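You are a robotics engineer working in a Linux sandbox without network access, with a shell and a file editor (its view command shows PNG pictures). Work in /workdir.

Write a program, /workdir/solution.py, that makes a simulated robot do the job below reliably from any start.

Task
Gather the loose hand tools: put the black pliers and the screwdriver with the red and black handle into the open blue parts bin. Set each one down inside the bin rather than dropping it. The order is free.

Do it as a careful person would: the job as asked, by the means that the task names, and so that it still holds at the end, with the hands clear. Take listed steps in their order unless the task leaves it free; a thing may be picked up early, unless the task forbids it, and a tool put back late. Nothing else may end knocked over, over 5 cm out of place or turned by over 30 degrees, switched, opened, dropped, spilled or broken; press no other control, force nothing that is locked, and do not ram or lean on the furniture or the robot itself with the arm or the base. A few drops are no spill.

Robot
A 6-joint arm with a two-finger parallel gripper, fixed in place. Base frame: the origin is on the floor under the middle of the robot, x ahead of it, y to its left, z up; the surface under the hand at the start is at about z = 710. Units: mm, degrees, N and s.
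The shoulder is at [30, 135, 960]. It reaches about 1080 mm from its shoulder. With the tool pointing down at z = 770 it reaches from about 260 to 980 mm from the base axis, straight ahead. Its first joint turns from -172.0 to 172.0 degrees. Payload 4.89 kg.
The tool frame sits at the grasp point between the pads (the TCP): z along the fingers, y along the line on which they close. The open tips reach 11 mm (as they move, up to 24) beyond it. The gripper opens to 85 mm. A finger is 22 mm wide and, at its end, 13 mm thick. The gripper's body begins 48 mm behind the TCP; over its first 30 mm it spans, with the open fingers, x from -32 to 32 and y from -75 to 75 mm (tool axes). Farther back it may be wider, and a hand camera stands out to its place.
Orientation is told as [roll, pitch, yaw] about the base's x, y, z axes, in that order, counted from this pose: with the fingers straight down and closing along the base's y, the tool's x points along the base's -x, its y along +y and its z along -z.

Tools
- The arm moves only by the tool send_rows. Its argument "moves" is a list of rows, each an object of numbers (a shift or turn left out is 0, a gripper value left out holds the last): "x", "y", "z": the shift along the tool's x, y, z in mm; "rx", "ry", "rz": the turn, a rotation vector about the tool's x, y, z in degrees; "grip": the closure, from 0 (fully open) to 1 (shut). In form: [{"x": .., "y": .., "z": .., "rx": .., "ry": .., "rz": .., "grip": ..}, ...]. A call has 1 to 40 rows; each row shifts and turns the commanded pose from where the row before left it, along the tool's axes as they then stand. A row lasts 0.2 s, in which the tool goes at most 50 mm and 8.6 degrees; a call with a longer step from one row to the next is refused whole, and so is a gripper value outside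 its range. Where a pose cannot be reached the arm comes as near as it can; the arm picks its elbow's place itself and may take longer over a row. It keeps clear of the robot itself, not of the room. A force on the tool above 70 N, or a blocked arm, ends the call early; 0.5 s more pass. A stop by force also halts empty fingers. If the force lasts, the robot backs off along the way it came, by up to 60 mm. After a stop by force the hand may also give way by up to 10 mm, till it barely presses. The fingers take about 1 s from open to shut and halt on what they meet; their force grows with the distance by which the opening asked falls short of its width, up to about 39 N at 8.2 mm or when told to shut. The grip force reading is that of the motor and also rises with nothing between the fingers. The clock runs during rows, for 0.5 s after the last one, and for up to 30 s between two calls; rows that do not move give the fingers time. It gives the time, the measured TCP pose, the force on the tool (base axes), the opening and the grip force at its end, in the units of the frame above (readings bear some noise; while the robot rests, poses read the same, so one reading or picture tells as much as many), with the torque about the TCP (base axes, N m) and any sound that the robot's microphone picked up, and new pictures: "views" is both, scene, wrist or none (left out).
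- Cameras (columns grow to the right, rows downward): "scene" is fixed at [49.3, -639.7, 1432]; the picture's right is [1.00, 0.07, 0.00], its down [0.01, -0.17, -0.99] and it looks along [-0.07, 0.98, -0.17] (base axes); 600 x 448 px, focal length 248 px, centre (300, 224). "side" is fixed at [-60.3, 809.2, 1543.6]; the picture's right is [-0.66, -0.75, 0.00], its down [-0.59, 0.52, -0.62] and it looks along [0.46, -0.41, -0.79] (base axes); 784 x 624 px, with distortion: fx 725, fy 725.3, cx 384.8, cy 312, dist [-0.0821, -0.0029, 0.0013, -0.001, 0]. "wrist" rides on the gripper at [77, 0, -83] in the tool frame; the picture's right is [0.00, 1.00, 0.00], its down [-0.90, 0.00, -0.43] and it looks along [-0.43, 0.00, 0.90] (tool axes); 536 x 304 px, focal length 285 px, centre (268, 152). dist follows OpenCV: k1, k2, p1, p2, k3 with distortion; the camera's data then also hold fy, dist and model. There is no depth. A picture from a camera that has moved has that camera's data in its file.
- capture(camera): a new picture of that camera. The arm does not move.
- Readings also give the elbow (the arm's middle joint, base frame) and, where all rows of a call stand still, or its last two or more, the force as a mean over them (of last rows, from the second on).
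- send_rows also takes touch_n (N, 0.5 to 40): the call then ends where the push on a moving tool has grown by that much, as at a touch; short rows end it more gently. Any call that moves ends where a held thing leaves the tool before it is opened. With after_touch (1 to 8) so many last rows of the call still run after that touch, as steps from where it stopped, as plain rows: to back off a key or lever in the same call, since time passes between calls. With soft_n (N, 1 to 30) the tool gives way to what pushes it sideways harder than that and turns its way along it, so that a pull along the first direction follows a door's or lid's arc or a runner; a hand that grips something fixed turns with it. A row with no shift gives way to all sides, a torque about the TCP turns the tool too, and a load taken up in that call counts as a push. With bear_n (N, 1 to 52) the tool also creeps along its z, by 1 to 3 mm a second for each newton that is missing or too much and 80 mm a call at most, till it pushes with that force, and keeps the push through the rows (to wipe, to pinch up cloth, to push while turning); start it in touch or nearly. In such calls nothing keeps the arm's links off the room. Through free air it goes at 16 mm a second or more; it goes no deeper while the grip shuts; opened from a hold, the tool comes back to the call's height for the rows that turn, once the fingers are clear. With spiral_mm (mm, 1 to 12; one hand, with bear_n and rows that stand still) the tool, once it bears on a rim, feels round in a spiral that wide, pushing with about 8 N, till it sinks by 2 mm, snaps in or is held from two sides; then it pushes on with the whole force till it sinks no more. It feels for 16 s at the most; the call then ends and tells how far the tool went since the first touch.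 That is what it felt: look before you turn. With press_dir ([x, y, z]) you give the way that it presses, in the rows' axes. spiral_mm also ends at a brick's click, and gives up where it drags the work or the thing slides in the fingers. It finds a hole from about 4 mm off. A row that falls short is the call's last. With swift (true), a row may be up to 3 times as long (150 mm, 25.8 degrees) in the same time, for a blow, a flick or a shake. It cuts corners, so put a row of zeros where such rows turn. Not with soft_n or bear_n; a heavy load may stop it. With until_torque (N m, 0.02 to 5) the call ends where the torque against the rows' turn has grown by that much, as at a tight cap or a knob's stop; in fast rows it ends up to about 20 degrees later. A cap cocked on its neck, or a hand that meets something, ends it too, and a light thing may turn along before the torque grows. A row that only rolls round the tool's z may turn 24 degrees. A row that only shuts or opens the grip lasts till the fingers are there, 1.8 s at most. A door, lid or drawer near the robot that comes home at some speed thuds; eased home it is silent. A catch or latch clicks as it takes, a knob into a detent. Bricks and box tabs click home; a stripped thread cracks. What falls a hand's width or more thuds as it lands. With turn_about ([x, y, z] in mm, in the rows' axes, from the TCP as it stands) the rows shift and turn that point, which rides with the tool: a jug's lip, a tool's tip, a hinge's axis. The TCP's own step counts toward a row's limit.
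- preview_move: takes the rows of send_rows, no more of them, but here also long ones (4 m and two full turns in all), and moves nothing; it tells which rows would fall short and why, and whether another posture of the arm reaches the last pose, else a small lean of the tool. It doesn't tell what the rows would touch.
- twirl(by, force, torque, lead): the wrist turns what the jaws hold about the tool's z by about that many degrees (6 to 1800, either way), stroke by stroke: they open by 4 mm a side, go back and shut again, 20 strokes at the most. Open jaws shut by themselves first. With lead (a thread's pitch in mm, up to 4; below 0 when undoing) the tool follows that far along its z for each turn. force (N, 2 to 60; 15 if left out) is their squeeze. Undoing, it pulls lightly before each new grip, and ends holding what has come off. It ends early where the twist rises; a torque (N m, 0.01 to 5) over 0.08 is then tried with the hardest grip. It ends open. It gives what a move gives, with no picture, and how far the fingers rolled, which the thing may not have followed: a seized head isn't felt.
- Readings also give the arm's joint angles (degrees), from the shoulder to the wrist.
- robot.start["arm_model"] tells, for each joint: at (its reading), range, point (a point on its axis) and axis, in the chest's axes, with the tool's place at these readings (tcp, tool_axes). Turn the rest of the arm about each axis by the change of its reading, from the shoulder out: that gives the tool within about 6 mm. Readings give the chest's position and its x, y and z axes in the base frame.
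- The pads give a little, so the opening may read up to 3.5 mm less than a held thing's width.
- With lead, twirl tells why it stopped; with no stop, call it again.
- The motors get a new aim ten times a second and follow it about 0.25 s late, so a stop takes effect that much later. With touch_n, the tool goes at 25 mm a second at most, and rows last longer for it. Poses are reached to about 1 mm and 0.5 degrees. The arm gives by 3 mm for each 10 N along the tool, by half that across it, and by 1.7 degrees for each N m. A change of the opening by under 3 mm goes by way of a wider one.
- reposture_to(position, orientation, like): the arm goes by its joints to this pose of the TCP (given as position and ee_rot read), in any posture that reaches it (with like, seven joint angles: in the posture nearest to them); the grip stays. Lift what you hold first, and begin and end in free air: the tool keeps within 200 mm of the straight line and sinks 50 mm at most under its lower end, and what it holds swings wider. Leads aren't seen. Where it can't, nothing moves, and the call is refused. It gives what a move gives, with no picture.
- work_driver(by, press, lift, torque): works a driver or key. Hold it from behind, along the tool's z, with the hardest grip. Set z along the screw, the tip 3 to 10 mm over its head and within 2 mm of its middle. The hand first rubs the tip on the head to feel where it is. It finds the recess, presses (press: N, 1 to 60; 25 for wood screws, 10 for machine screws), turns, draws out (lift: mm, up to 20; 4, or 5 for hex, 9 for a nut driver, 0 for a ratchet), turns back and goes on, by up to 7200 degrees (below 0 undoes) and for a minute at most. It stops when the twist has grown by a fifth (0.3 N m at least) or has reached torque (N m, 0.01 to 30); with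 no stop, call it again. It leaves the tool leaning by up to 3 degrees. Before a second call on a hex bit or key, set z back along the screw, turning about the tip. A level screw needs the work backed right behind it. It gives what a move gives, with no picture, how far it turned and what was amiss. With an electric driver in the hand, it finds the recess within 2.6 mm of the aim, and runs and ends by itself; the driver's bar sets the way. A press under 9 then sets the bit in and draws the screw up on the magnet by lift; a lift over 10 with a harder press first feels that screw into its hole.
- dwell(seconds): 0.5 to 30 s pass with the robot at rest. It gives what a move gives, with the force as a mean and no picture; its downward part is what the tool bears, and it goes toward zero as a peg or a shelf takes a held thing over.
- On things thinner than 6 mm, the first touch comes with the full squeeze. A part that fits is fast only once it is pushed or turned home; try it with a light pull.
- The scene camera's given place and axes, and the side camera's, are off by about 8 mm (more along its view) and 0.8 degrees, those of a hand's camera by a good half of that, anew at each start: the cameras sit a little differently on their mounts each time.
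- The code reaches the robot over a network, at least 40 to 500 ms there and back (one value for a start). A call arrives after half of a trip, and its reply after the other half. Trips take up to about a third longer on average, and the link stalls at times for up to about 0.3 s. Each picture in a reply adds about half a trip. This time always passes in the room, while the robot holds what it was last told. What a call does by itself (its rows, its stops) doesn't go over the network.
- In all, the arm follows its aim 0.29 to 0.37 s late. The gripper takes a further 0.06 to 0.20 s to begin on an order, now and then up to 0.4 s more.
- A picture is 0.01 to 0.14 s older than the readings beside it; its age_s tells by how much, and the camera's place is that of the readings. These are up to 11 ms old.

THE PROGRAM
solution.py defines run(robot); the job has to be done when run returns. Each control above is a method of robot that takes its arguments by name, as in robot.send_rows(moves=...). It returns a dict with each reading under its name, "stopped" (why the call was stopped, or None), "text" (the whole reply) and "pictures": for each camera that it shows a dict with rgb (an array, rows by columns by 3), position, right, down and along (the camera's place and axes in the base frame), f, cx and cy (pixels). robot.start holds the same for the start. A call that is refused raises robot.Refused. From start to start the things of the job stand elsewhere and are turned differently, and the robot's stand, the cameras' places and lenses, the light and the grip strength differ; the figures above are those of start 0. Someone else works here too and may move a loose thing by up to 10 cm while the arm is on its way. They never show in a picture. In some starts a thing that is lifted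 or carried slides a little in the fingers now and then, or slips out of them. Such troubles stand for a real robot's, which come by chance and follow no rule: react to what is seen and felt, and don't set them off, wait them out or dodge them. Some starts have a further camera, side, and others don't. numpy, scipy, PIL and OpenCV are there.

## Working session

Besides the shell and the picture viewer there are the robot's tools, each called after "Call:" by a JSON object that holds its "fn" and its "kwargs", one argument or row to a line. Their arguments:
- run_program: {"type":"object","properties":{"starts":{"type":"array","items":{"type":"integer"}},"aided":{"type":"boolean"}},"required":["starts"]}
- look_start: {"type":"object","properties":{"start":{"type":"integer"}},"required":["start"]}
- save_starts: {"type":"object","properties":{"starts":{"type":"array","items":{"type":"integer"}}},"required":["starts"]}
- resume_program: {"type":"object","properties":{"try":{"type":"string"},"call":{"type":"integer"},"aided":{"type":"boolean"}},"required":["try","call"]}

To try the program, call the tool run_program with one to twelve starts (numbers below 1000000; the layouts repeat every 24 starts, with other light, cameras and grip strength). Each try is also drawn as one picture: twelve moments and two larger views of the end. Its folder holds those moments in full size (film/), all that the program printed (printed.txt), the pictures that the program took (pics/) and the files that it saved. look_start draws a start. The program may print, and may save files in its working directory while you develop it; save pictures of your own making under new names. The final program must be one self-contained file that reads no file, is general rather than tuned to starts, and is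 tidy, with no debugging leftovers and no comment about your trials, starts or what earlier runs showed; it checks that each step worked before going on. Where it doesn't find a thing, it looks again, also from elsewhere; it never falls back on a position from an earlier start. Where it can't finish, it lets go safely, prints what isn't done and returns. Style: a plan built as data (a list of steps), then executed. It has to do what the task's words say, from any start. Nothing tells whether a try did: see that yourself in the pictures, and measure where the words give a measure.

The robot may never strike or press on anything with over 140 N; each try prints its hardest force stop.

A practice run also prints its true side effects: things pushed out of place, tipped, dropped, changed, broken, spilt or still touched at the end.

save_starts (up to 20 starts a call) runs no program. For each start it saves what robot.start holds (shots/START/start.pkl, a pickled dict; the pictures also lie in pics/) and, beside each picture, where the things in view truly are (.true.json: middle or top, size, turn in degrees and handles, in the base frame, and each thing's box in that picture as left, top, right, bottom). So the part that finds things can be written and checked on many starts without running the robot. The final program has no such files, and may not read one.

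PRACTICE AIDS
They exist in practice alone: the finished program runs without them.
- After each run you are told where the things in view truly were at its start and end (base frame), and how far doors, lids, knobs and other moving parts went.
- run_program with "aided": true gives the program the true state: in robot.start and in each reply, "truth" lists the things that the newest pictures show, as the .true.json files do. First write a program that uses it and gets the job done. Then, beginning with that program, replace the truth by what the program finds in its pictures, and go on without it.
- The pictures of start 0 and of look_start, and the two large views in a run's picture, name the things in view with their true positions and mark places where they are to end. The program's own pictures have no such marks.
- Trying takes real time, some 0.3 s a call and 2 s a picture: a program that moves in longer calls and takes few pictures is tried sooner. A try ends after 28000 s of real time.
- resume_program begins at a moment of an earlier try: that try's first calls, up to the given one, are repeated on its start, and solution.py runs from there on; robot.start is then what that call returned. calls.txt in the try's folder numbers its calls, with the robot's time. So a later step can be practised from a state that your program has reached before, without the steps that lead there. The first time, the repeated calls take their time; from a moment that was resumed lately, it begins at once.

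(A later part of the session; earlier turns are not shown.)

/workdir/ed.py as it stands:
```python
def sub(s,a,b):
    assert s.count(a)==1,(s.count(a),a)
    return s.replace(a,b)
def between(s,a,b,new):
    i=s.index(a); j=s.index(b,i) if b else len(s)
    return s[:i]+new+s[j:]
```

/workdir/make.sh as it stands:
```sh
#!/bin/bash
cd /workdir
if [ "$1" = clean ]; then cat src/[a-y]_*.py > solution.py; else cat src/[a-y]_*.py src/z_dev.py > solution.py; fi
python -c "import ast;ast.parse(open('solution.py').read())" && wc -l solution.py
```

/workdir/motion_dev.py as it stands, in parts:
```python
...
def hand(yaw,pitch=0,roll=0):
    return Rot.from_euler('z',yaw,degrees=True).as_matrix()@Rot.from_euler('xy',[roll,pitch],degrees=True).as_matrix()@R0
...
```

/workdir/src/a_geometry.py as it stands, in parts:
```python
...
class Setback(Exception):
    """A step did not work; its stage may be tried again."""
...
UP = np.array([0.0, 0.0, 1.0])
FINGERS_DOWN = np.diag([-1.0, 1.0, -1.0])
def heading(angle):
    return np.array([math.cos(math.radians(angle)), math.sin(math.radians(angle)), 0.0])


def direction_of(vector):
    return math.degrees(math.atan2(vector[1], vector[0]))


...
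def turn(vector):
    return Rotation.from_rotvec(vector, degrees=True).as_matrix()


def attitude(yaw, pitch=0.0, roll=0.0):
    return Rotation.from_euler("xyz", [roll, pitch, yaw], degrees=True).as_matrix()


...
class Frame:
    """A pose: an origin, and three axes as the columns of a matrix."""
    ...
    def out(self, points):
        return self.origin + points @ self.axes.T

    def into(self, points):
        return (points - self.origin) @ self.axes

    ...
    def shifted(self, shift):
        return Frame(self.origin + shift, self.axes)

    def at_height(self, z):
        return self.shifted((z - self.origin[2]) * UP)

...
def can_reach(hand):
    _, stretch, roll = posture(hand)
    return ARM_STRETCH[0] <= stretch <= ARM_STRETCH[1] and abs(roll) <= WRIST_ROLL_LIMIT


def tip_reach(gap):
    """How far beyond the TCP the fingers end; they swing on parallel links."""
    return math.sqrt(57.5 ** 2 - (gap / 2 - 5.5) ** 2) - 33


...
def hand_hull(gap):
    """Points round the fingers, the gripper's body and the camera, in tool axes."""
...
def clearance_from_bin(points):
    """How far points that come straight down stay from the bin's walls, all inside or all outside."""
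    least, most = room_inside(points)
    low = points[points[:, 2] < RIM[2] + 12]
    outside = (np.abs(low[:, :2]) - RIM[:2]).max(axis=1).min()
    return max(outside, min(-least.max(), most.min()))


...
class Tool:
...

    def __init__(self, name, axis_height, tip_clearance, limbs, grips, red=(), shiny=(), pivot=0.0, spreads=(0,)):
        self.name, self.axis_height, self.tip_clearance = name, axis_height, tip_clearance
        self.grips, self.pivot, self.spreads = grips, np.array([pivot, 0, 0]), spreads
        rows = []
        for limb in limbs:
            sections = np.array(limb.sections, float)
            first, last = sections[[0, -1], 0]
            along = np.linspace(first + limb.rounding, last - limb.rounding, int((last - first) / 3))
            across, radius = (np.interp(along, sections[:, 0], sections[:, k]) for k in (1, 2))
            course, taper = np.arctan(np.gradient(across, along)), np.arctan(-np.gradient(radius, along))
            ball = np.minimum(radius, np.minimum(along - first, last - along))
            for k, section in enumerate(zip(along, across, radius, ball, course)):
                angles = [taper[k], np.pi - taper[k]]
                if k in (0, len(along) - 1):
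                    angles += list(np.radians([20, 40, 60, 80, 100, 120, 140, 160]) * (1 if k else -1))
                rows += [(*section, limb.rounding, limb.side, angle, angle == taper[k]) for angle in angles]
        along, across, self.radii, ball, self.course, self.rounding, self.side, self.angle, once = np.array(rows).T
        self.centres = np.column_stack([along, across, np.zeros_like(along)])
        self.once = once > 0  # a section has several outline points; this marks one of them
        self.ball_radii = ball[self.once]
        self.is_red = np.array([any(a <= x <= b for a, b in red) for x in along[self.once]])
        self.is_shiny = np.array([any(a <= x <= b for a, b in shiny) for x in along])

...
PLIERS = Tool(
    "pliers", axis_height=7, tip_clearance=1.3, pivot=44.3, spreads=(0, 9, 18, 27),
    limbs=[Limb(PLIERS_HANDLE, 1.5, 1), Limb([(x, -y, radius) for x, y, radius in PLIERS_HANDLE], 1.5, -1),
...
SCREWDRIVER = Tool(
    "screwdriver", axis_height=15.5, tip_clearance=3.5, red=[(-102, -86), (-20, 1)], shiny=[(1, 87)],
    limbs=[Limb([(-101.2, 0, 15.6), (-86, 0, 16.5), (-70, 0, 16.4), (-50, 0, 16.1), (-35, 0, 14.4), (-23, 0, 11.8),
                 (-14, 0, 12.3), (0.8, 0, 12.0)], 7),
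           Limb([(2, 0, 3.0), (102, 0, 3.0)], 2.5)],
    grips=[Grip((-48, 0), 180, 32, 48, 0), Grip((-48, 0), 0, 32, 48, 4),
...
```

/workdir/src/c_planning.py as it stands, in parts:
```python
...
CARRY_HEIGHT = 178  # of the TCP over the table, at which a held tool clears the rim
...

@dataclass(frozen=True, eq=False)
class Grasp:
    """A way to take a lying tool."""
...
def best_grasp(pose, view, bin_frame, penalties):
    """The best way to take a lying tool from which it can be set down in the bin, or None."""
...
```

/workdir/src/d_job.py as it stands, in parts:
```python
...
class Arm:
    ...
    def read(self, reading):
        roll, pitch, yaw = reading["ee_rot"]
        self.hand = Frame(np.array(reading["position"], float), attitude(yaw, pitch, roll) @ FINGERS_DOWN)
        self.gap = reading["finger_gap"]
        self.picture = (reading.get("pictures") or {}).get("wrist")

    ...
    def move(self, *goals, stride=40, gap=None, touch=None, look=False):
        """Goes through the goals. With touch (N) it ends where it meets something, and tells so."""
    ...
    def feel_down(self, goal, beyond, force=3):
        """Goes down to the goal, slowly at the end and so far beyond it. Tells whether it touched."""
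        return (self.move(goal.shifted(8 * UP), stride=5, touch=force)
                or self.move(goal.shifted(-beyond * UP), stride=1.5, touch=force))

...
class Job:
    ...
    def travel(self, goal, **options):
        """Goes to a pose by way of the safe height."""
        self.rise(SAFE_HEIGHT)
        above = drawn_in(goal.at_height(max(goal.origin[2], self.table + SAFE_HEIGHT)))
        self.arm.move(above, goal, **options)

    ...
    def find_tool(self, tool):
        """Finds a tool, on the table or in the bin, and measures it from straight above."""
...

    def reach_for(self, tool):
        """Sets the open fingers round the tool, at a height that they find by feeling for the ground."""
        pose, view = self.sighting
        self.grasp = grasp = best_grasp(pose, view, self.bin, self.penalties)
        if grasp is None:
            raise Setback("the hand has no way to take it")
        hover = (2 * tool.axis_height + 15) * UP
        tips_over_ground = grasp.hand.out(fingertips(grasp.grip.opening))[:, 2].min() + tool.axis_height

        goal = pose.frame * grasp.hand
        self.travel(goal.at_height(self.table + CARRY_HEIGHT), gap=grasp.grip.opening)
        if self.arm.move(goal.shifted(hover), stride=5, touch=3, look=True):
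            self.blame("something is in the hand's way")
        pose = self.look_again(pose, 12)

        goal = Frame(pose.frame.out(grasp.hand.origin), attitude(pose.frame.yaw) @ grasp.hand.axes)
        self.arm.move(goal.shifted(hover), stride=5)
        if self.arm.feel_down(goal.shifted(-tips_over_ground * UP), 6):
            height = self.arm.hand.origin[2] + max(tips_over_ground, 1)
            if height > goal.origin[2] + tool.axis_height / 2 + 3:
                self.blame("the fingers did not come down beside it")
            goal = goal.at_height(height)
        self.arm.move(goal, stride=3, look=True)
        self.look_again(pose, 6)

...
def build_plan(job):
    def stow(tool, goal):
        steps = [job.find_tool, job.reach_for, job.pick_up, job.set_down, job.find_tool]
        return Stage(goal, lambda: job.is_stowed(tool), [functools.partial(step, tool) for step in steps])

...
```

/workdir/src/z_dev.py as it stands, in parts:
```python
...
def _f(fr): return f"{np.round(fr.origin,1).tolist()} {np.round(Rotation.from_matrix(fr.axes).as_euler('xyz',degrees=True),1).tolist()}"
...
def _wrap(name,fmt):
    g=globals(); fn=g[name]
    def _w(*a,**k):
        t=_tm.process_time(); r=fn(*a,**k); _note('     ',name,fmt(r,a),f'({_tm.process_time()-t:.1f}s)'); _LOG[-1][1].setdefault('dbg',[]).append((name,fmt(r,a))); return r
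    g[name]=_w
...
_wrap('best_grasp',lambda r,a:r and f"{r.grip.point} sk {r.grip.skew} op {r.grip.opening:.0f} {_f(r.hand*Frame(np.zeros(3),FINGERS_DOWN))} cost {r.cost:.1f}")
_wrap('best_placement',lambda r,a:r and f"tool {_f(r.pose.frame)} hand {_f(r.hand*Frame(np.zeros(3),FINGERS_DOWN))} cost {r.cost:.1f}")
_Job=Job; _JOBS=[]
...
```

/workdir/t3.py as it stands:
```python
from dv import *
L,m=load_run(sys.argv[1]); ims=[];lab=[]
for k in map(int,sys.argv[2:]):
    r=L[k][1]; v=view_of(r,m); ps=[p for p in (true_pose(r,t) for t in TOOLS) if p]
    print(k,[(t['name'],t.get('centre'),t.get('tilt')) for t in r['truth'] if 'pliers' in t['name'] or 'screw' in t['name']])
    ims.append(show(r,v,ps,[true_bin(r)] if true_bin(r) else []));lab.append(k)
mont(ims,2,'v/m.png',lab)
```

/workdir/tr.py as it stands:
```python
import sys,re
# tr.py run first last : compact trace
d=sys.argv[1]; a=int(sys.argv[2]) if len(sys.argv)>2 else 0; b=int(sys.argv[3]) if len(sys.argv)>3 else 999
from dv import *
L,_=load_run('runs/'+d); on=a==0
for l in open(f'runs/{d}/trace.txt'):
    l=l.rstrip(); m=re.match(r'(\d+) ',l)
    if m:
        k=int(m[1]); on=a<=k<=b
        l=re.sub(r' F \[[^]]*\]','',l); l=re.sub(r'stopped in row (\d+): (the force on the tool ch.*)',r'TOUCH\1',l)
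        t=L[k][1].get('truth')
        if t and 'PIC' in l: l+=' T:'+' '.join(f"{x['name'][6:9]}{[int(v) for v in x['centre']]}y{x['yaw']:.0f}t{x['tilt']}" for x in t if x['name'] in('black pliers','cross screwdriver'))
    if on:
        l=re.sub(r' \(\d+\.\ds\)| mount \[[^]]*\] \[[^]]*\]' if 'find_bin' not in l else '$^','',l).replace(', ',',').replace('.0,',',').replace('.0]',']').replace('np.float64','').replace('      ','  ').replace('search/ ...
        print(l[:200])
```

Call:
{"fn": "run_program", "kwargs": {
  "starts": [46,70,49,50,52,53,54,55,57,58],
  "aided": true
}}

```text
start 46: the program ran to its end; ended at 253 s after 53 calls; force stops 0; side effects: none; picture: runs/013_start46/film.png
truly, at the start (base frame, mm): black pliers middle [606.0, 605.0, 717.0], turned -120.0 degrees; parts bin top [312.0, 795.0, 714.0], turned -12.0 degrees; cross screwdriver middle [402.0, 495.0, 725.0], turned 43.0 degrees; marker pen middle [127.0, 481.0, 719.0], turned -45.0 degrees; space bar middle [678.0, 376.0, 731.0], slid to -0.0 (shut 0.0, open 2.0); black laptop middle [718.0, 360.0, 720.0], turned -60.0 degrees
truly, at the end (base frame, mm): black pliers middle [322.0, 808.0, 721.0], turned -87.0 degrees; parts bin top [312.0, 796.0, 714.0], turned -12.0 degrees; cross screwdriver middle [344.0, 658.0, 725.0], turned 6.0 degrees; parts bin middle [312.0, 796.0, 772.0], turned -12.0 degrees; pliers handle middle [341.0, 802.0, 721.0], turned to 0.6 degrees (shut 0.0, open 30.0); marker pen middle [127.0, 481.0, 719.0], turned -45.0 degrees
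truly, parts that move: space bar slides from 0 (shut) to 2 (open) mm: -0 at the start, -0 to -0 on the way, -0 at the end; black laptop lid turns from 0 (shut) to 105 (open) degrees: 107 at the start, 107 to 107 on the way, 107 at the end; orange box lid turns from 0 (shut) to 120 (open) degrees: 2 at the start, 2 to 2 on the way, 2 at the end; pliers handle turns from 0 (shut) to 30 (open) degrees: -0 at the start, -0 to 1.4 on the way, 0.6 at the end
FAULT low_sd
Trying to put the screwdriver into the bin: it slipped out of the fingers.
Trying to put the screwdriver into the bin: the hand has no way to take it.
Trying to put the screwdriver into the bin: the hand has no way to take it.
Trying to put the screwdriver into the bin: the hand has no way to take it.
Trying to put the screwdriver into the bin: the hand has no way to take it.
Trying to put the screwdriver into the bin: the hand has no way to take it.
Trying to put the screwdriver into the bin: the hand has no way to take it.
Trying to put the screwdriver into the bin: the hand has no way to take it.
Trying to put the screwdriver into the bin: the hand has no way to take it.
Done: pliers set down in the bin.
Not done: screwdriver not in the bin.

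start 70: the program ran to its end; ended at 262 s after 58 calls; force stops 0; side effects: none; picture: runs/013_start70/film.png
truly, at the start (base frame, mm): black pliers middle [606.0, 605.0, 717.0], turned -120.0 degrees; parts bin top [312.0, 795.0, 714.0], turned -12.0 degrees; cross screwdriver middle [402.0, 495.0, 725.0], turned 43.0 degrees; marker pen middle [127.0, 481.0, 719.0], turned -45.0 degrees; parts bin middle [312.0, 795.0, 772.0], turned -12.0 degrees
truly, at the end (base frame, mm): black pliers middle [318.0, 804.0, 721.0], turned -88.0 degrees; parts bin top [308.0, 795.0, 714.0], turned -13.0 degrees; cross screwdriver middle [266.0, 795.0, 727.0], turned 83.0 degrees; parts bin middle [308.0, 795.0, 772.0], turned -13.0 degrees; pliers handle middle [337.0, 798.0, 721.0], turned to 0.6 degrees (shut 0.0, open 30.0); marker pen middle [127.0, 481.0, 719.0], turned -45.0 degrees
truly, parts that move: orange box lid turns from 0 (shut) to 120 (open) degrees: 2 at the start, 2 to 2 on the way, 2 at the end; pliers handle turns from 0 (shut) to 30 (open) degrees: -0 at the start, -0 to 0.7 on the way, 0.6 at the end; black laptop lid turns from 0 (shut) to 105 (open) degrees: 107 at the start, 107 to 107 on the way, 107 at the end; space bar slides from 0 (shut) to 2 (open) mm: -0 at the start, -0 to -0 on the way, -0 at the end
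FAULT low_sd
Trying to put the screwdriver into the bin: injected.
Trying to put the screwdriver into the bin: the hand has no way to take it.
Trying to put the screwdriver into the bin: the hand has no way to take it.
Trying to put the screwdriver into the bin: the hand has no way to take it.
Trying to put the screwdriver into the bin: the hand has no way to take it.
Trying to put the screwdriver into the bin: the hand has no way to take it.
Trying to put the screwdriver into the bin: the hand has no way to take it.
Trying to put the screwdriver into the bin: the hand has no way to take it.
Trying to put the screwdriver into the bin: the hand has no way to take it.
Done: pliers set down in the bin.
Not done: screwdriver fell into the bin and could not be taken up again to be set down.

start 49: the program ran to its end; ended at 302 s after 66 calls; force stops 0; side effects: none; picture: runs/013_start49/film.png
truly, at the start (base frame, mm): black pliers middle [606.0, 676.0, 717.0], turned -120.0 degrees; parts bin top [312.0, 876.0, 714.0], turned -140.0 degrees; cross screwdriver middle [356.0, 528.0, 725.0], turned -68.0 degrees; marker pen middle [127.0, 552.0, 719.0], turned -45.0 degrees
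truly, at the end (base frame, mm): black pliers middle [317.0, 866.0, 721.0], turned 154.0 degrees; parts bin top [313.0, 877.0, 714.0], turned -141.0 degrees; cross screwdriver middle [326.0, 900.0, 729.0], turned -48.0 degrees; parts bin middle [313.0, 877.0, 772.0], turned -141.0 degrees; pliers handle middle [303.0, 853.0, 721.0], turned to -0.0 degrees (shut 0.0, open 30.0); marker pen middle [127.0, 552.0, 719.0], turned -45.0 degrees
truly, parts that move: orange box lid turns from 0 (shut) to 120 (open) degrees: 2 at the start, 2 to 2 on the way, 2 at the end; pliers handle turns from 0 (shut) to 30 (open) degrees: -0 at the start, -0 to 1.1 on the way, -0 at the end; black laptop lid turns from 0 (shut) to 105 (open) degrees: 107 at the start, 107 to 107 on the way, 107 at the end; space bar slides from 0 (shut) to 2 (open) mm: -0 at the start, -0 to -0 on the way, -0 at the end
FAULT low_pl
Trying to put the pair of pliers into the bin: injected.
Done: pliers set down in the bin.
Done: screwdriver set down in the bin.

start 50: the program ran to its end; ended at 328 s after 74 calls; force stops 0; side effects: none; picture: runs/013_start50/film.png
truly, at the start (base frame, mm): black pliers middle [642.0, 570.0, 717.0], turned -120.0 degrees; parts bin top [291.0, 694.0, 714.0], turned 177.0 degrees; cross screwdriver middle [336.0, 350.0, 725.0], turned -24.0 degrees; parts bin middle [291.0, 694.0, 772.0], turned 177.0 degrees; marker pen middle [163.0, 445.0, 719.0], turned -45.0 degrees
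truly, at the end (base frame, mm): black pliers middle [313.0, 708.0, 721.0], turned -113.0 degrees; parts bin top [291.0, 695.0, 714.0], turned 177.0 degrees; cross screwdriver middle [271.0, 706.0, 725.0], turned -101.0 degrees; parts bin middle [291.0, 695.0, 772.0], turned 177.0 degrees; pliers handle middle [327.0, 695.0, 721.0], turned to 0.0 degrees (shut 0.0, open 30.0); marker pen middle [163.0, 445.0, 719.0], turned -45.0 degrees
truly, parts that move: pliers handle turns from 0 (shut) to 30 (open) degrees: -0 at the start, -0 to 0.9 on the way, 0 at the end; orange box lid turns from 0 (shut) to 120 (open) degrees: 2 at the start, 2 to 2 on the way, 2 at the end; black laptop lid turns from 0 (shut) to 105 (open) degrees: 107 at the start, 107 to 107 on the way, 107 at the end; space bar slides from 0 (shut) to 2 (open) mm: -0 at the start, -0 to -0 on the way, -0 at the end
FAULT drop_sd
Trying to put the screwdriver into the bin: injected.
Trying to put the screwdriver into the bin: it slipped out of the fingers.
Done: pliers set down in the bin.
Done: screwdriver set down in the bin.

start 52: the program ran to its end; ended at 314 s after 71 calls; force stops 0; side effects: none; picture: runs/013_start52/film.png
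truly, at the start (base frame, mm): black pliers middle [642.0, 570.0, 717.0], turned -120.0 degrees; parts bin top [330.0, 575.0, 714.0], turned 47.0 degrees; cross screwdriver middle [374.0, 265.0, 725.0], turned -39.0 degrees; marker pen middle [163.0, 445.0, 719.0], turned -45.0 degrees; parts bin middle [330.0, 575.0, 772.0], turned 47.0 degrees
truly, at the end (base frame, mm): black pliers middle [321.0, 559.0, 721.0], turned 117.0 degrees; parts bin top [330.0, 575.0, 714.0], turned 47.0 degrees; cross screwdriver middle [353.0, 586.0, 729.0], turned 117.0 degrees; parts bin middle [330.0, 575.0, 772.0], turned 47.0 degrees; pliers handle middle [301.0, 557.0, 721.0], turned to 0.9 degrees (shut 0.0, open 30.0); marker pen middle [163.0, 445.0, 719.0], turned -45.0 degrees
truly, parts that move: pliers handle turns from 0 (shut) to 30 (open) degrees: -0 at the start, -0 to 0.9 on the way, 0.9 at the end; black laptop lid turns from 0 (shut) to 105 (open) degrees: 107 at the start, 107 to 107 on the way, 107 at the end; orange box lid turns from 0 (shut) to 120 (open) degrees: 2 at the start, 2 to 2 on the way, 2 at the end; space bar slides from 0 (shut) to 2 (open) mm: -0 at the start, -0 to -0 on the way, -0 at the end
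FAULT low_sd
Trying to put the screwdriver into the bin: it is no longer where it was seen.
Trying to put the screwdriver into the bin: injected.
Done: pliers set down in the bin.
Done: screwdriver set down in the bin.

start 53: the program ran to its end; ended at 628 s after 131 calls; force stops 0; side effects: none; picture: runs/013_start53/film.png
truly, at the start (base frame, mm): black pliers middle [606.0, 676.0, 717.0], turned -120.0 degrees; parts bin top [240.0, 819.0, 714.0], turned -77.0 degrees; cross screwdriver middle [421.0, 701.0, 725.0], turned 59.0 degrees; marker pen middle [127.0, 552.0, 719.0], turned -45.0 degrees; parts bin middle [240.0, 819.0, 772.0], turned -77.0 degrees
truly, at the end (base frame, mm): black pliers middle [221.0, 781.0, 721.0], turned 6.0 degrees; parts bin top [235.0, 822.0, 714.0], turned -77.0 degrees; cross screwdriver middle [224.0, 851.0, 729.0], turned 17.0 degrees; parts bin middle [235.0, 822.0, 772.0], turned -77.0 degrees; pliers handle middle [226.0, 803.0, 721.0], turned to 2.7 degrees (shut 0.0, open 30.0); marker pen middle [127.0, 552.0, 719.0], turned -45.0 degrees
truly, parts that move: pliers handle turns from 0 (shut) to 30 (open) degrees: -0 at the start, -0 to 30 on the way, 2.7 at the end; orange box lid turns from 0 (shut) to 120 (open) degrees: 2 at the start, 2 to 2 on the way, 2 at the end; black laptop lid turns from 0 (shut) to 105 (open) degrees: 107 at the start, 107 to 107 on the way, 107 at the end; space bar slides from 0 (shut) to 2 (open) mm: -0 at the start, -0 to -0 on the way, -0 at the end
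FAULT drop_pl
Trying to put the pair of pliers into the bin: injected.
Trying to put the pair of pliers into the bin: it slipped out of the fingers.
Trying to put the pair of pliers into the bin: it did not come to rest on the bin's floor.
While freeing the hand: it slipped out of the fingers.
Done: pliers set down in the bin.
Done: screwdriver set down in the bin.

start 54: the program ran to its end; ended at 329 s after 69 calls; force stops 0; side effects: none; picture: runs/013_start54/film.png
truly, at the start (base frame, mm): black pliers middle [642.0, 641.0, 717.0], turned -120.0 degrees; parts bin top [251.0, 788.0, 714.0], turned -69.0 degrees; cross screwdriver middle [413.0, 577.0, 725.0], turned 157.0 degrees; marker pen middle [163.0, 516.0, 719.0], turned -45.0 degrees; parts bin middle [251.0, 788.0, 772.0], turned -69.0 degrees
truly, at the end (base frame, mm): black pliers middle [237.0, 805.0, 721.0], turned 0.0 degrees; parts bin top [251.0, 788.0, 714.0], turned -69.0 degrees; cross screwdriver middle [251.0, 768.0, 729.0], turned 4.0 degrees; parts bin middle [251.0, 788.0, 772.0], turned -69.0 degrees; pliers handle middle [244.0, 824.0, 721.0], turned to 1.1 degrees (shut 0.0, open 30.0); marker pen middle [163.0, 516.0, 719.0], turned -45.0 degrees
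truly, parts that move: pliers handle turns from 0 (shut) to 30 (open) degrees: -0 at the start, -0 to 1.2 on the way, 1.1 at the end; black laptop lid turns from 0 (shut) to 105 (open) degrees: 107 at the start, 107 to 107 on the way, 107 at the end; space bar slides from 0 (shut) to 2 (open) mm: -0 at the start, -0 to -0 on the way, -0 at the end; orange box lid turns from 0 (shut) to 120 (open) degrees: 2 at the start, 2 to 2 on the way, 2 at the end
FAULT back_pl
Trying to put the pair of pliers into the bin: injected.
Done: pliers set down in the bin.
Done: screwdriver set down in the bin.

start 55: the program ran to its end; ended at 415 s after 90 calls; force stops 0; side effects: none; picture: runs/013_start55/film.png
truly, at the start (base frame, mm): black pliers middle [642.0, 570.0, 717.0], turned -120.0 degrees; parts bin top [462.0, 723.0, 714.0], turned -6.0 degrees; cross screwdriver middle [307.0, 242.0, 725.0], turned -13.0 degrees; marker pen middle [163.0, 445.0, 719.0], turned -45.0 degrees; parts bin middle [462.0, 723.0, 772.0], turned -6.0 degrees; pliers handle middle [654.0, 554.0, 717.0], turned to -0.0 degrees (shut 0.0, open 30.0); laptop charging plug middle [698.0, 510.0, 722.0], turned 117.0 degrees; blue circuit board middle [686.0, 528.0, 714.0], turned 31.0 degrees; space bar middle [714.0, 341.0, 731.0], slid to -0.0 (shut 0.0, open 2.0)
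truly, at the end (base frame, mm): black pliers middle [494.0, 712.0, 721.0], turned 107.0 degrees; parts bin top [462.0, 723.0, 714.0], turned -6.0 degrees; cross screwdriver middle [440.0, 714.0, 729.0], turned 98.0 degrees; parts bin middle [462.0, 723.0, 772.0], turned -6.0 degrees; pliers handle middle [474.0, 714.0, 721.0], turned to -0.0 degrees (shut 0.0, open 30.0); orange box lid middle [695.0, 845.0, 766.0], turned to 2.0 degrees (shut 0.0, open 120.0); cut cable tie middle [684.0, 715.0, 711.0]; cut cable tie middle [699.0, 711.0, 711.0]; orange box middle [700.0, 849.0, 736.0], turned -59.0 degrees; blue circuit board middle [687.0, 527.0, 714.0], turned 32.0 degrees; laptop charging cord middle [729.0, 601.0, 716.0]
truly, parts that move: pliers handle turns from 0 (shut) to 30 (open) degrees: -0 at the start, -0 to 4.9 on the way, -0 at the end; space bar slides from 0 (shut) to 2 (open) mm: -0 at the start, -0 to -0 on the way, -0 at the end; orange box lid turns from 0 (shut) to 120 (open) degrees: 2 at the start, 2 to 2 on the way, 2 at the end; black laptop lid turns from 0 (shut) to 105 (open) degrees: 107 at the start, 107 to 107 on the way, 107 at the end
FAULT back_pl
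Trying to put the pair of pliers into the bin: it slipped out of the fingers.
Trying to put the pair of pliers into the bin: injected.
Trying to put the pair of pliers into the bin: it slipped out of the fingers.
Done: pliers set down in the bin.
Done: screwdriver set down in the bin.

start 57: the program ran to its end; ended at 282 s after 64 calls; force stops 0; side effects: none; picture: runs/013_start57/film.png
truly, at the start (base frame, mm): black pliers middle [712.0, 641.0, 717.0], turned -120.0 degrees; parts bin top [397.0, 716.0, 714.0], turned -45.0 degrees; cross screwdriver middle [501.0, 512.0, 725.0], turned -176.0 degrees; marker pen middle [233.0, 516.0, 719.0], turned -45.0 degrees; parts bin middle [397.0, 716.0, 772.0], turned -45.0 degrees
truly, at the end (base frame, mm): black pliers middle [377.0, 722.0, 721.0], turned 25.0 degrees; parts bin top [397.0, 716.0, 714.0], turned -45.0 degrees; cross screwdriver middle [406.0, 694.0, 729.0], turned 29.0 degrees; parts bin middle [397.0, 716.0, 772.0], turned -45.0 degrees; pliers handle middle [375.0, 742.0, 721.0], turned to 0.0 degrees (shut 0.0, open 30.0); marker pen middle [233.0, 516.0, 719.0], turned -45.0 degrees
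truly, parts that move: pliers handle turns from 0 (shut) to 30 (open) degrees: -0 at the start, -0 to 0.3 on the way, 0 at the end; orange box lid turns from 0 (shut) to 120 (open) degrees: 2 at the start, 2 to 2 on the way, 2 at the end; black laptop lid turns from 0 (shut) to 105 (open) degrees: 107 at the start, 107 to 107 on the way, 107 at the end; space bar slides from 0 (shut) to 2 (open) mm: -0 at the start, -0 to -0 on the way, -0 at the end
FAULT back_sd
Trying to put the screwdriver into the bin: injected.
Done: pliers set down in the bin.
Done: screwdriver set down in the bin.

start 58: the program ran to its end; ended at 416 s after 97 calls; force stops 0; side effects: none; picture: runs/013_start58/film.png
truly, at the start (base frame, mm): black pliers middle [606.0, 676.0, 717.0], turned -120.0 degrees; parts bin top [251.0, 814.0, 714.0], turned -140.0 degrees; cross screwdriver middle [450.0, 715.0, 725.0], turned -123.0 degrees; marker pen middle [127.0, 552.0, 719.0], turned -45.0 degrees
truly, at the end (base frame, mm): black pliers middle [252.0, 826.0, 721.0], turned -72.0 degrees; parts bin top [251.0, 814.0, 714.0], turned -140.0 degrees; cross screwdriver middle [223.0, 803.0, 722.0], turned -67.0 degrees; parts bin middle [251.0, 814.0, 772.0], turned -140.0 degrees; pliers handle middle [274.0, 826.0, 721.0], turned to 2.0 degrees (shut 0.0, open 30.0); marker pen middle [127.0, 552.0, 719.0], turned -45.0 degrees
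truly, parts that move: pliers handle turns from 0 (shut) to 30 (open) degrees: -0 at the start, -0 to 2.6 on the way, 2 at the end; orange box lid turns from 0 (shut) to 120 (open) degrees: 2 at the start, 2 to 2 on the way, 2 at the end; black laptop lid turns from 0 (shut) to 105 (open) degrees: 107 at the start, 107 to 107 on the way, 107 at the end; space bar slides from 0 (shut) to 2 (open) mm: -0 at the start, -0 to -0 on the way, -0 at the end
FAULT low_pl
Trying to put the pair of pliers into the bin: it slipped out of the fingers.
Trying to put the pair of pliers into the bin: injected.
Trying to put the screwdriver into the bin: it slipped out of the fingers.
Trying to put the screwdriver into the bin: it slipped out of the fingers.
Done: pliers set down in the bin.
Done: screwdriver set down in the bin.
```

```bash
cd /workdir && python tr.py 013_start46 38 46 | cut -c1-170; python t3.py runs/013_start46 45 52; cp v/m.png v/a.png;  python t3.py runs/013_start70 50 57; python -c "
import cv2,numpy as np
cv2.imwrite('v/m.png',cv2.resize(np.vstack([cv2.imread('v/a.png'),cv2.imread('v/m.png')]),None,fx=.7,fy=.7,interpolation=cv2.INTER_AREA))"
```

```text
38 reach_for/feel_down 176.8 err [-4.5,6.6,0] [366.5,463.7,731.2] [-0.1,0,42.4] gap 48.4 0.0 j 0.2  TOUCH8
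39 reach_for 178.4 err [-4.3,6,-0.8] [366.9,462.7,736] [-0.2,0,42.4] gap 48.4 0.0 j 0.1 PIC T:pli[322,808,721]y-87t0 scr[402,495,725]y43t0
  fit_tool sd [401.9,495.1,724.4] [0,0.8,42.8] sp 0.0 sup 0.95 inhand [47.6,0.4,-11.6] [0.2,0.8,0.4]
40 pick_up/set_gap 180.3 err [-4.3,6,-0.7] [366.9,462.7,736.1] [-0.2,0,42.4] gap 33.2 30.9 j 0.2
41 pick_up 183.7 err [-4.2,5.5,1.2] [367,462.2,889.5] [-0.2,0,42.4] gap 33.2 30.8 j 0.1 PIC T:pli[322,808,721]y-87t0 scr[402,495,879]y43t0
  fit_tool sd [401.9,494.6,877.4] [-0.2,1.5,42.1] sp 0.0 sup 0.96 inhand [47.6,0.4,-12.1] [-0,1.5,-0.3]
  best_placement tool [5,-27,19.1] [15,7,180] hand [51.3,-23.6,35.2] [15,5.5,179.9] cost 2.2
42 set_down/line_up/line_up/carry 192.0 err [0,0,0] [308.9,696.3,890.1] [11.5,5.8,70.9] gap 0.1 24.8 j -14.4 PIC stopped in row 11: the held thing left the tool; the comm
RECOVER <run_path>.Slip: it slipped out of the fingers
43 find_tool/look/rise 194.3 err [1.1,-0.9,-0.2] [310,695.4,1009.7] [11.3,5.9,70.6] gap 0.1 24.9 j -14.1
44 find_tool/look 198.4 err [1.4,-2,-0.7] [271.9,726.2,1009.2] [0.4,17.2,140.1] gap 84.9 0.0 j -70.5 PIC T:pli[322,808,721]y-87t0 scr[344,658,725]y6t22
  fit_bin [311.9,796.1,709.9] [0,0,-102.1] sup 0.85 ov 0.95
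  spot_tool sd [340,661] 10 sp 0 sc 0.66;  [241,646] -170 sp 0 sc 0.61;  [265,709] 140 sp 0 sc 0.34;
  fit_tool sd [344.3,658.9,725.3] [-0,-0,7.2] sp 0.0 sup 0.73 inhand [-10.3,3.1,-300.4] [13,11.3,-131.5]
  fit_tool sd [243.9,642,725.4] [0,0,-168] sp 0.0 sup 0.45 inhand [52.9,80.6,-281.3] [-13.9,-10.2,53.2]
  fit_tool sd [270.3,706.8,729.4] [-0,0,138.3] sp 0.0 sup 0.18 inhand [72.1,14,-270.7] [0.1,-17.2,-1.8]
45 find_tool/look 204.0 err [0.3,-3.2,0] [363.3,702.1,1010.2] [-0.5,17.3,66.2] gap 84.9 0.2 j -8.3 PIC T:pli[322,808,721]y-87t0 scr[344,658,725]y6t22
  fit_bin [312,796.1,709.9] [0,0,-102.1] sup 1.00 ov 0.97
  spot_tool sd [341,663] 10 sp 0 sc 0.58;  [242,645] -170 sp 0 sc 0.55;  [260,705] 145 sp 0 sc 0.38;
  fit_tool sd [344.1,659,725.2] [0,-0,6.9] sp 0.0 sup 0.81 inhand [39.7,2.7,-286.1] [15.2,-8.3,-60.5]
  fit_tool sd [244,642.5,725.4] [0,-0,-168.1] sp 0.0 sup 0.45 inhand [-13.4,87.7,-301.8] [-14.5,9.6,124.4]
  best_grasp None
RECOVER <run_path>.Setback: the hand has no way to take it
46 find_tool/look 208.2 err [-0.2,-2.8,-1] [363.1,703.3,1009.1] [-0.5,17.3,66.2] gap 84.9 0.0 j -8.3 PIC T:pli[322,808,721]y-87t0 scr[344,658,725]y6t22
  fit_bin [312.1,796,709.9] [0,0,-102.2] sup 1.00 ov 0.98
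  spot_tool sd [339,661] 10 sp 0 sc 0.59;  [240,646] -170 sp 0 sc 0.55;  [261,703] 145 sp 0 sc 0.38;
  fit_tool sd [344.3,658.4,725.3] [0,-0,6.8] sp 0.0 sup 0.83 inhand [38,1.6,-285.5] [15.3,-8.3,-60.6]
  fit_tool sd [243.9,642.2,725.4] [0,-0,-168.3] sp 0.0 sup 0.42 inhand [-14.9,87,-301.1] [-14.5,9.5,124.2]
  fit_tool sd [259.1,702.9,729.3] [0,0,144.5] sp 0.0 sup 0.17 inhand [42.8,97.4,-278.8] [-16.9,-3.9,78.8]
  fit_bin [312.1,796,709.9] [0,0,-102.2] sup 1.00 ov 0.98
  spot_tool sd [339,661] 10 sp 0 sc 0.59;  [240,646] -170 sp 0 sc 0.55;  [261,703] 145 sp 0 sc 0.38;
  fit_tool sd [344.3,658.4,725.3] [0,-0,6.8] sp 0.0 sup 0.83 inhand [38,1.6,-285.5] [15.3,-8.3,-60.6]
  fit_tool sd [243.9,642.2,725.4] [0,-0,-168.3] sp 0.0 sup 0.42 inhand [-14.9,87,-301.1] [-14.5,9.5,124.2]
  best_grasp None
RECOVER <run_path>.Setback: the hand has no way to take it
45 [('black pliers', [322.0, 808.0, 721.0], 0), ('cross screwdriver', [344.0, 658.0, 725.0], 22), ('pliers handle', [341.0, 802.0, 721.0], None)]
52 [('black pliers', [322.0, 808.0, 721.0], 0), ('cross screwdriver', [344.0, 658.0, 725.0], 22), ('pliers handle', [341.0, 802.0, 721.0], None)]
50 [('black pliers', [318.0, 804.0, 721.0], 0), ('cross screwdriver', [266.0, 795.0, 727.0], 79), ('pliers handle', [337.0, 798.0, 721.0], None)]
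57 [('black pliers', [318.0, 804.0, 721.0], 0), ('cross screwdriver', [266.0, 795.0, 727.0], 79), ('pliers handle', [337.0, 798.0, 721.0], None)]
```

View /workdir/v/m.png

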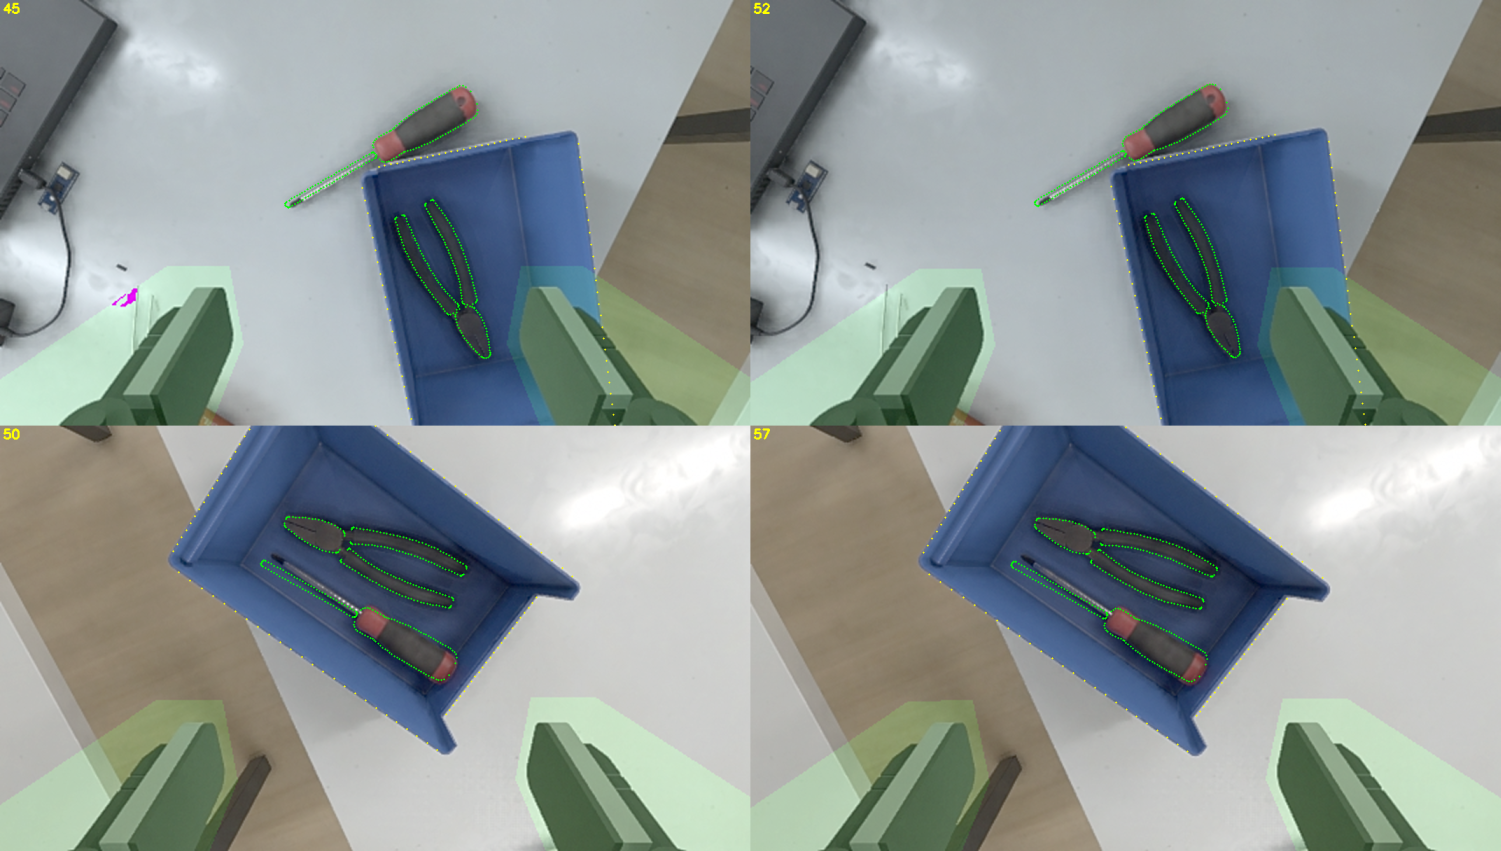

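```bash
cd /workdir && for d in runs/00[6-9]_* runs/01*; do [ -f $d/trace.txt ] && grep -H "held thing left" $d/trace.txt | sed -E 's/runs\///; s/\/trace.txt//; s/ err \[[^]]*\]//; s/ F \[[^]]*\]//; s/: the held.*//' | cut -c1-170; done; ls runs | grep -cE '^(00[6-9]|01)'
```

```text
008_start1:23 set_down/line_up 102.6 [406.3, 818.6, 889.2] [1.1, 3.3, -5.5] gap 0.0 12.7 j 62.9 PIC stopped in row 11
008_start1:RECOVER <run_path>.Setback: the move was stopped (stopped in row 11
008_start1:116 pick_up 644.2 [338.9, 571.1, 848.2] [0.4, -1.2, 112.4] gap 0.2 12.7 j -61.1 PIC stopped in row 10
008_start1:RECOVER <run_path>.Setback: the move was stopped (stopped in row 10
008_start1:127 pick_up 677.8 [326.0, 575.0, 826.9] [-0.4, -1.2, 111.2] gap 0.0 17.2 j -58.5 PIC stopped in row 8
008_start1:RECOVER <run_path>.Setback: the move was stopped (stopped in row 8
008_start1:138 pick_up 711.7 [320.8, 577.2, 854.1] [-0.3, -0.7, 112.2] gap 0.1 17.8 j -58.9 PIC stopped in row 10
008_start1:RECOVER <run_path>.Setback: the move was stopped (stopped in row 10
008_start1:149 pick_up 746.4 [316.0, 577.8, 885.2] [0.0, -1.3, 114.0] gap 0.3 16.0 j -60.6 PIC stopped in row 12
008_start1:RECOVER <run_path>.Setback: the move was stopped (stopped in row 12
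008_start18:43 set_down/line_up 185.0 [339.6, 808.7, 885.3] [0.0, -0.1, -167.1] gap 0.0 27.7 j -131.0  stopped in row 40
008_start18:RECOVER <run_path>.Setback: the move was stopped (stopped in row 40
008_start18:61 recover/recover 254.5 [372.4, 739.5, 885.5] [-0.2, -21.3, 177.3] gap 0.0 30.3 j -127.0  stopped in row 23
008_start18:77 pick_up 318.6 [346.3, 630.9, 885.3] [0.1, -1.7, 179.8] gap 0.0 29.8 j -125.8 PIC stopped in row 12
008_start18:RECOVER <run_path>.Setback: the move was stopped (stopped in row 12
008_start7:23 pick_up 95.2 [648.0, 567.5, 811.3] [0.0, -0.9, 59.8] gap 0.0 29.4 j -25.4 PIC stopped in row 8
008_start7:RECOVER <run_path>.Setback: the move was stopped (stopped in row 8
008_start7:39 pick_up 155.0 [649.8, 564.8, 830.6] [0.1, -0.9, 58.4] gap 0.0 30.0 j -24.2 PIC stopped in row 9
008_start7:RECOVER <run_path>.Setback: the move was stopped (stopped in row 9
009_start1:47 pick_up 201.7 [390.1, 635.8, 886.5] [0.2, 0.0, 117.8] gap 0.0 16.2 j -66.0 PIC stopped in row 13
009_start18:43 set_down/line_up/carry 186.2 [358.0, 748.8, 886.9] [-4.0, 0.3, -103.4] gap 0.0 29.7 j 160.8 PIC stopped in row 24
009_start18:56 find_tool/search/look_at/travel/rise 246.7 [509.3, 686.1, 887.7] [0.1, -0.1, -59.4] gap 0.0 28.3 j 106.8  stopped in row 1
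009_start18:67 pick_up 288.8 [535.3, 724.9, 812.9] [0.1, 0.0, -46.0] gap 0.1 23.5 j 93.9 PIC stopped in row 8
009_start18:79 pick_up 334.8 [534.1, 721.9, 887.5] [0.1, 0.2, -46.6] gap 0.0 29.8 j 94.4 PIC stopped in row 13
010_start11:24 pick_up 106.6 [589.2, 597.6, 808.7] [0.0, 0.1, 54.6] gap 0.0 18.5 j -15.8 PIC stopped in row 8
010_start6:20 pick_up 79.2 [624.2, 632.0, 837.4] [0.0, -0.1, 54.2] gap 0.0 24.2 j -15.0 PIC stopped in row 10
010_start6:51 set_down/line_up/carry 197.2 [340.0, 755.8, 889.1] [-0.2, -0.1, 24.2] gap 0.0 23.6 j 36.0 PIC stopped in row 11
011_start37:22 pick_up 101.9 [589.3, 669.0, 818.4] [0.1, -0.3, 54.2] gap 0.0 32.0 j -11.6 PIC stopped in row 8
011_start46:21 pick_up 78.6 [590.5, 598.5, 846.3] [0.0, 0.3, 54.1] gap 0.1 22.1 j -15.3 PIC stopped in row 10
012_start71:22 set_down/line_up/carry 90.9 [392.5, 804.5, 886.6] [0.2, -0.7, 24.8] gap 0.2 25.0 j 34.0 PIC stopped in row 15
012_start71:58 pick_up 233.6 [450.3, 599.7, 824.8] [0.0, 0.1, -166.5] gap 0.2 25.5 j -147.3 PIC stopped in row 9
013_start46:42 set_down/line_up/line_up/carry 192.0 [308.9, 696.3, 890.1] [11.5, 5.8, 70.9] gap 0.1 24.8 j -14.4 PIC stopped in row 11
013_start50:55 pick_up 244.0 [293.9, 734.9, 823.2] [-0.1, -0.2, 62.9] gap 0.0 21.4 j -0.5 PIC stopped in row 7
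013_start53:43 pick_up 182.1 [208.7, 798.6, 875.0] [0.0, 20.0, 157.4] gap 0.0 31.6 j -81.1 PIC stopped in row 12
013_start53:93 recover/recover/put_back/feel_down 454.5 [233.0, 823.5, 753.5] [-4.8, 20.5, -21.1] gap 0.3 34.8 j 82.3  stopped in row 30
013_start55:18 pick_up 71.7 [625.1, 561.3, 817.0] [-0.1, -0.1, 54.0] gap 0.1 23.5 j -18.9 PIC stopped in row 8
013_start55:45 pick_up 192.8 [641.2, 564.3, 818.1] [-0.1, -0.3, 58.4] gap 0.0 22.0 j -23.8 PIC stopped in row 8
013_start58:20 pick_up 85.2 [589.7, 669.7, 813.3] [0.0, 0.0, 54.3] gap 0.0 31.1 j -11.6 PIC stopped in row 8
013_start58:66 pick_up 294.6 [476.7, 755.9, 888.5] [0.1, -0.1, 56.4] gap 0.1 25.2 j -4.2 PIC stopped in row 13
013_start58:77 pick_up 334.4 [608.0, 672.4, 879.4] [0.0, 0.1, 29.1] gap 0.0 30.0 j 12.8 PIC stopped in row 13
51
```

```bash
cd /workdir && python - <<'E'
from ed import *
s=open('src/a_geometry.py').read()
s=sub(s,'''    def __init__(self, name, axis_height, tip_clearance, limbs, grips, red=(), shiny=(), pivot=0.0, spreads=(0,)):
        self.name, self.axis_height, self.tip_clearance = name, axis_height, tip_clearance
        self.grips, self.pivot, self.spreads = grips, np.array([pivot, 0, 0]), spreads
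''','''    def __init__(self, name, axis_height, tip_clearance, stoutest, limbs, grips, red=(), shiny=(), pivot=0.0,
                 spreads=(0,)):
        self.name, self.axis_height, self.tip_clearance = name, axis_height, tip_clearance
        self.stoutest, self.pivot = np.array([stoutest, 0, 0]), np.array([pivot, 0, 0])
        self.grips, self.spreads = grips, spreads
''')
s=sub(s,'"pliers", axis_height=7, tip_clearance=1.3, pivot','"pliers", axis_height=7, tip_clearance=1.3, stoutest=35, pivot')
s=sub(s,'tip_clearance=3.5, red=','tip_clearance=3.5, stoutest=-58, red=')
open('src/a_geometry.py','w').write(s)
s=open('src/c_planning.py').read()
s=sub(s,'''@dataclass(frozen=True, eq=False)
class Placement:''','''def best_stroke(pose, bin_frame):
    """A stroke of the shut fingertips that rolls a tool off a wall of the bin: their first pose and shift, or None."""
    def room(points):
        return clearance_from_bin(bin_frame.into(np.atleast_2d(points)))

    centre, across = pose.frame.out(pose.tool.stoutest), heading(pose.frame.yaw + 90)
    if room(centre) > 60:
        return None
    way = max((across, -across), key=lambda side: room(centre + 10 * side))
    for lead, lean, yaw in itertools.product((7, 3, -1), range(0, 26, 5), (180, 0, 150, -150, 30, -30)):
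        tilt = turn(lean * np.cross(UP, way))
        start = Frame(centre + tilt @ ((pose.tool.axis_height + tip_reach(0)) * UP - lead * way),
                      tilt @ attitude(direction_of(way) + yaw) @ FINGERS_DOWN)
        shift = (lead + 8) * (way + tilt @ way)  # the tool rolls along the ground and along the fingertips
        if all(can_reach(hand) and room(hand.out(hand_hull(0))) > 2.5 for hand in (start, start.shifted(shift))):
            return start, shift
    return None


@dataclass(frozen=True, eq=False)
class Placement:''')
open('src/c_planning.py','w').write(s)
s=open('src/d_job.py').read()
s=sub(s,'''    def reach_for(self, tool):
        """Sets the open fingers round the tool, at a height that they find by feeling for the ground."""
        pose, view = self.sighting
        self.grasp = grasp = best_grasp(pose, view, self.bin, self.penalties)
        if grasp is None:
            raise Setback("the hand has no way to take it")
''','''    def choose_grasp(self, tool):
        """Chooses how to take the tool. Where a wall of the bin leaves the fingers no room, it is rolled off first."""
        for _ in range(5):
            pose, view = self.sighting
            self.grasp = best_grasp(pose, view, self.bin, self.penalties)
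            if self.grasp is not None:
                return
            stroke = best_stroke(pose, self.bin)
            if stroke is None:
                break
            start, shift = stroke
            self.travel(start.at_height(self.table + CARRY_HEIGHT), gap=1)
            if self.arm.feel_down(start, 8) and self.arm.hand.origin[2] < start.origin[2] + 15:
                pressed = self.arm.aim.shifted(-2 * UP)
                self.arm.move(pressed, pressed.shifted(shift), stride=3)
            self.find_tool(tool)
        raise Setback("the hand has no way to take it")

    def reach_for(self, tool):
        """Sets the open fingers round the tool, at a height that they find by feeling for the ground."""
        (pose, _), grasp = self.sighting, self.grasp
''')
s=sub(s,"steps = [job.find_tool, job.reach_for,","steps = [job.find_tool, job.choose_grasp, job.reach_for,")
open('src/d_job.py','w').write(s)
s=open('src/z_dev.py').read()
s=sub(s,"_wrap('best_placement'","_wrap('best_stroke',lambda r,a:r and f\"{_f(r[0]*Frame(np.zeros(3),FINGERS_DOWN))} {np.round(r[1],1).tolist()}\")\n_wrap('best_placement'")
open('src/z_dev.py','w').write(s)
E
cat > resumed.py <<'E'

_Job2=Job
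class Job(_Job2):
    def __init__(s,r):
        super().__init__(r); s.fallen.add(SCREWDRIVER)
E
./make.sh && cat resumed.py >> solution.py; sed -n 44,52p runs/013_start46/calls.txt | cut -c1-150
```

```text
1342 solution.py
44 198.4 s send_rows
45 204.0 s send_rows
46 208.2 s send_rows
47 214.2 s send_rows
48 220.0 s send_rows
49 225.8 s send_rows
50 231.8 s send_rows
51 237.6 s send_rows
52 243.5 s send_rows
```

Call:
{"fn": "resume_program", "kwargs": {
  "try": "013_start46",
  "call": 45,
  "aided": true
}}

```text
start 46: the program ran to its end; ended at 327 s after 29 calls; force stops 0; side effects: none; picture: runs/014_start46/film.png
truly, at the start (base frame, mm): black pliers middle [606.0, 605.0, 717.0], turned -120.0 degrees; parts bin top [312.0, 795.0, 714.0], turned -12.0 degrees; cross screwdriver middle [402.0, 495.0, 725.0], turned 43.0 degrees; marker pen middle [127.0, 481.0, 719.0], turned -45.0 degrees; space bar middle [678.0, 376.0, 731.0], slid to -0.0 (shut 0.0, open 2.0); black laptop middle [718.0, 360.0, 720.0], turned -60.0 degrees
truly, at the end (base frame, mm): black pliers middle [321.0, 808.0, 721.0], turned -87.0 degrees; parts bin top [311.0, 796.0, 714.0], turned -12.0 degrees; cross screwdriver middle [279.0, 797.0, 727.0], turned 83.0 degrees; parts bin middle [311.0, 796.0, 772.0], turned -12.0 degrees; pliers handle middle [340.0, 802.0, 721.0], turned to -0.0 degrees (shut 0.0, open 30.0); marker pen middle [127.0, 481.0, 719.0], turned -45.0 degrees
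truly, parts that move: space bar slides from 0 (shut) to 2 (open) mm: -0 at the start, -0 to -0 on the way, -0 at the end; black laptop lid turns from 0 (shut) to 105 (open) degrees: 107 at the start, 107 to 107 on the way, 107 at the end; orange box lid turns from 0 (shut) to 120 (open) degrees: 2 at the start, 2 to 2 on the way, 2 at the end; pliers handle turns from 0 (shut) to 30 (open) degrees: -0 at the start, -0 to 1 on the way, -0 at the end
Done: pliers set down in the bin.
Done: screwdriver set down in the bin.
```

Call:
{"fn": "resume_program", "kwargs": {
  "try": "013_start70",
  "call": 50,
  "aided": true
}}

```text
start 70: the program ran to its end; ended at 585 s after 83 calls; force stops 0; side effects: none; picture: runs/015_start70/film.png
truly, at the start (base frame, mm): black pliers middle [606.0, 605.0, 717.0], turned -120.0 degrees; parts bin top [312.0, 795.0, 714.0], turned -12.0 degrees; cross screwdriver middle [402.0, 495.0, 725.0], turned 43.0 degrees; marker pen middle [127.0, 481.0, 719.0], turned -45.0 degrees; parts bin middle [312.0, 795.0, 772.0], turned -12.0 degrees
truly, at the end (base frame, mm): black pliers middle [315.0, 804.0, 721.0], turned -89.0 degrees; parts bin top [305.0, 795.0, 714.0], turned -14.0 degrees; cross screwdriver middle [280.0, 792.0, 729.0], turned 84.0 degrees; parts bin middle [305.0, 795.0, 772.0], turned -14.0 degrees; pliers handle middle [334.0, 797.0, 721.0], turned to 0.5 degrees (shut 0.0, open 30.0); marker pen middle [127.0, 481.0, 719.0], turned -45.0 degrees
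truly, parts that move: orange box lid turns from 0 (shut) to 120 (open) degrees: 2 at the start, 2 to 2 on the way, 2 at the end; pliers handle turns from 0 (shut) to 30 (open) degrees: -0 at the start, -0 to 0.9 on the way, 0.5 at the end; black laptop lid turns from 0 (shut) to 105 (open) degrees: 107 at the start, 107 to 107 on the way, 107 at the end; space bar slides from 0 (shut) to 2 (open) mm: -0 at the start, -0 to -0 on the way, -0 at the end
Trying to put the screwdriver into the bin: the fingers did not come down beside it.
Trying to put the screwdriver into the bin: the fingers did not come down beside it.
Trying to put the screwdriver into the bin: the fingers did not come down beside it.
Trying to put the screwdriver into the bin: the fingers did not come down beside it.
Trying to put the screwdriver into the bin: the fingers did not come down beside it.
Trying to put the screwdriver into the bin: the fingers did not come down beside it.
Trying to put the screwdriver into the bin: the fingers did not come down beside it.
Trying to put the screwdriver into the bin: the fingers did not come down beside it.
Done: pliers set down in the bin.
Not done: screwdriver fell into the bin and could not be taken up again to be set down.
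```

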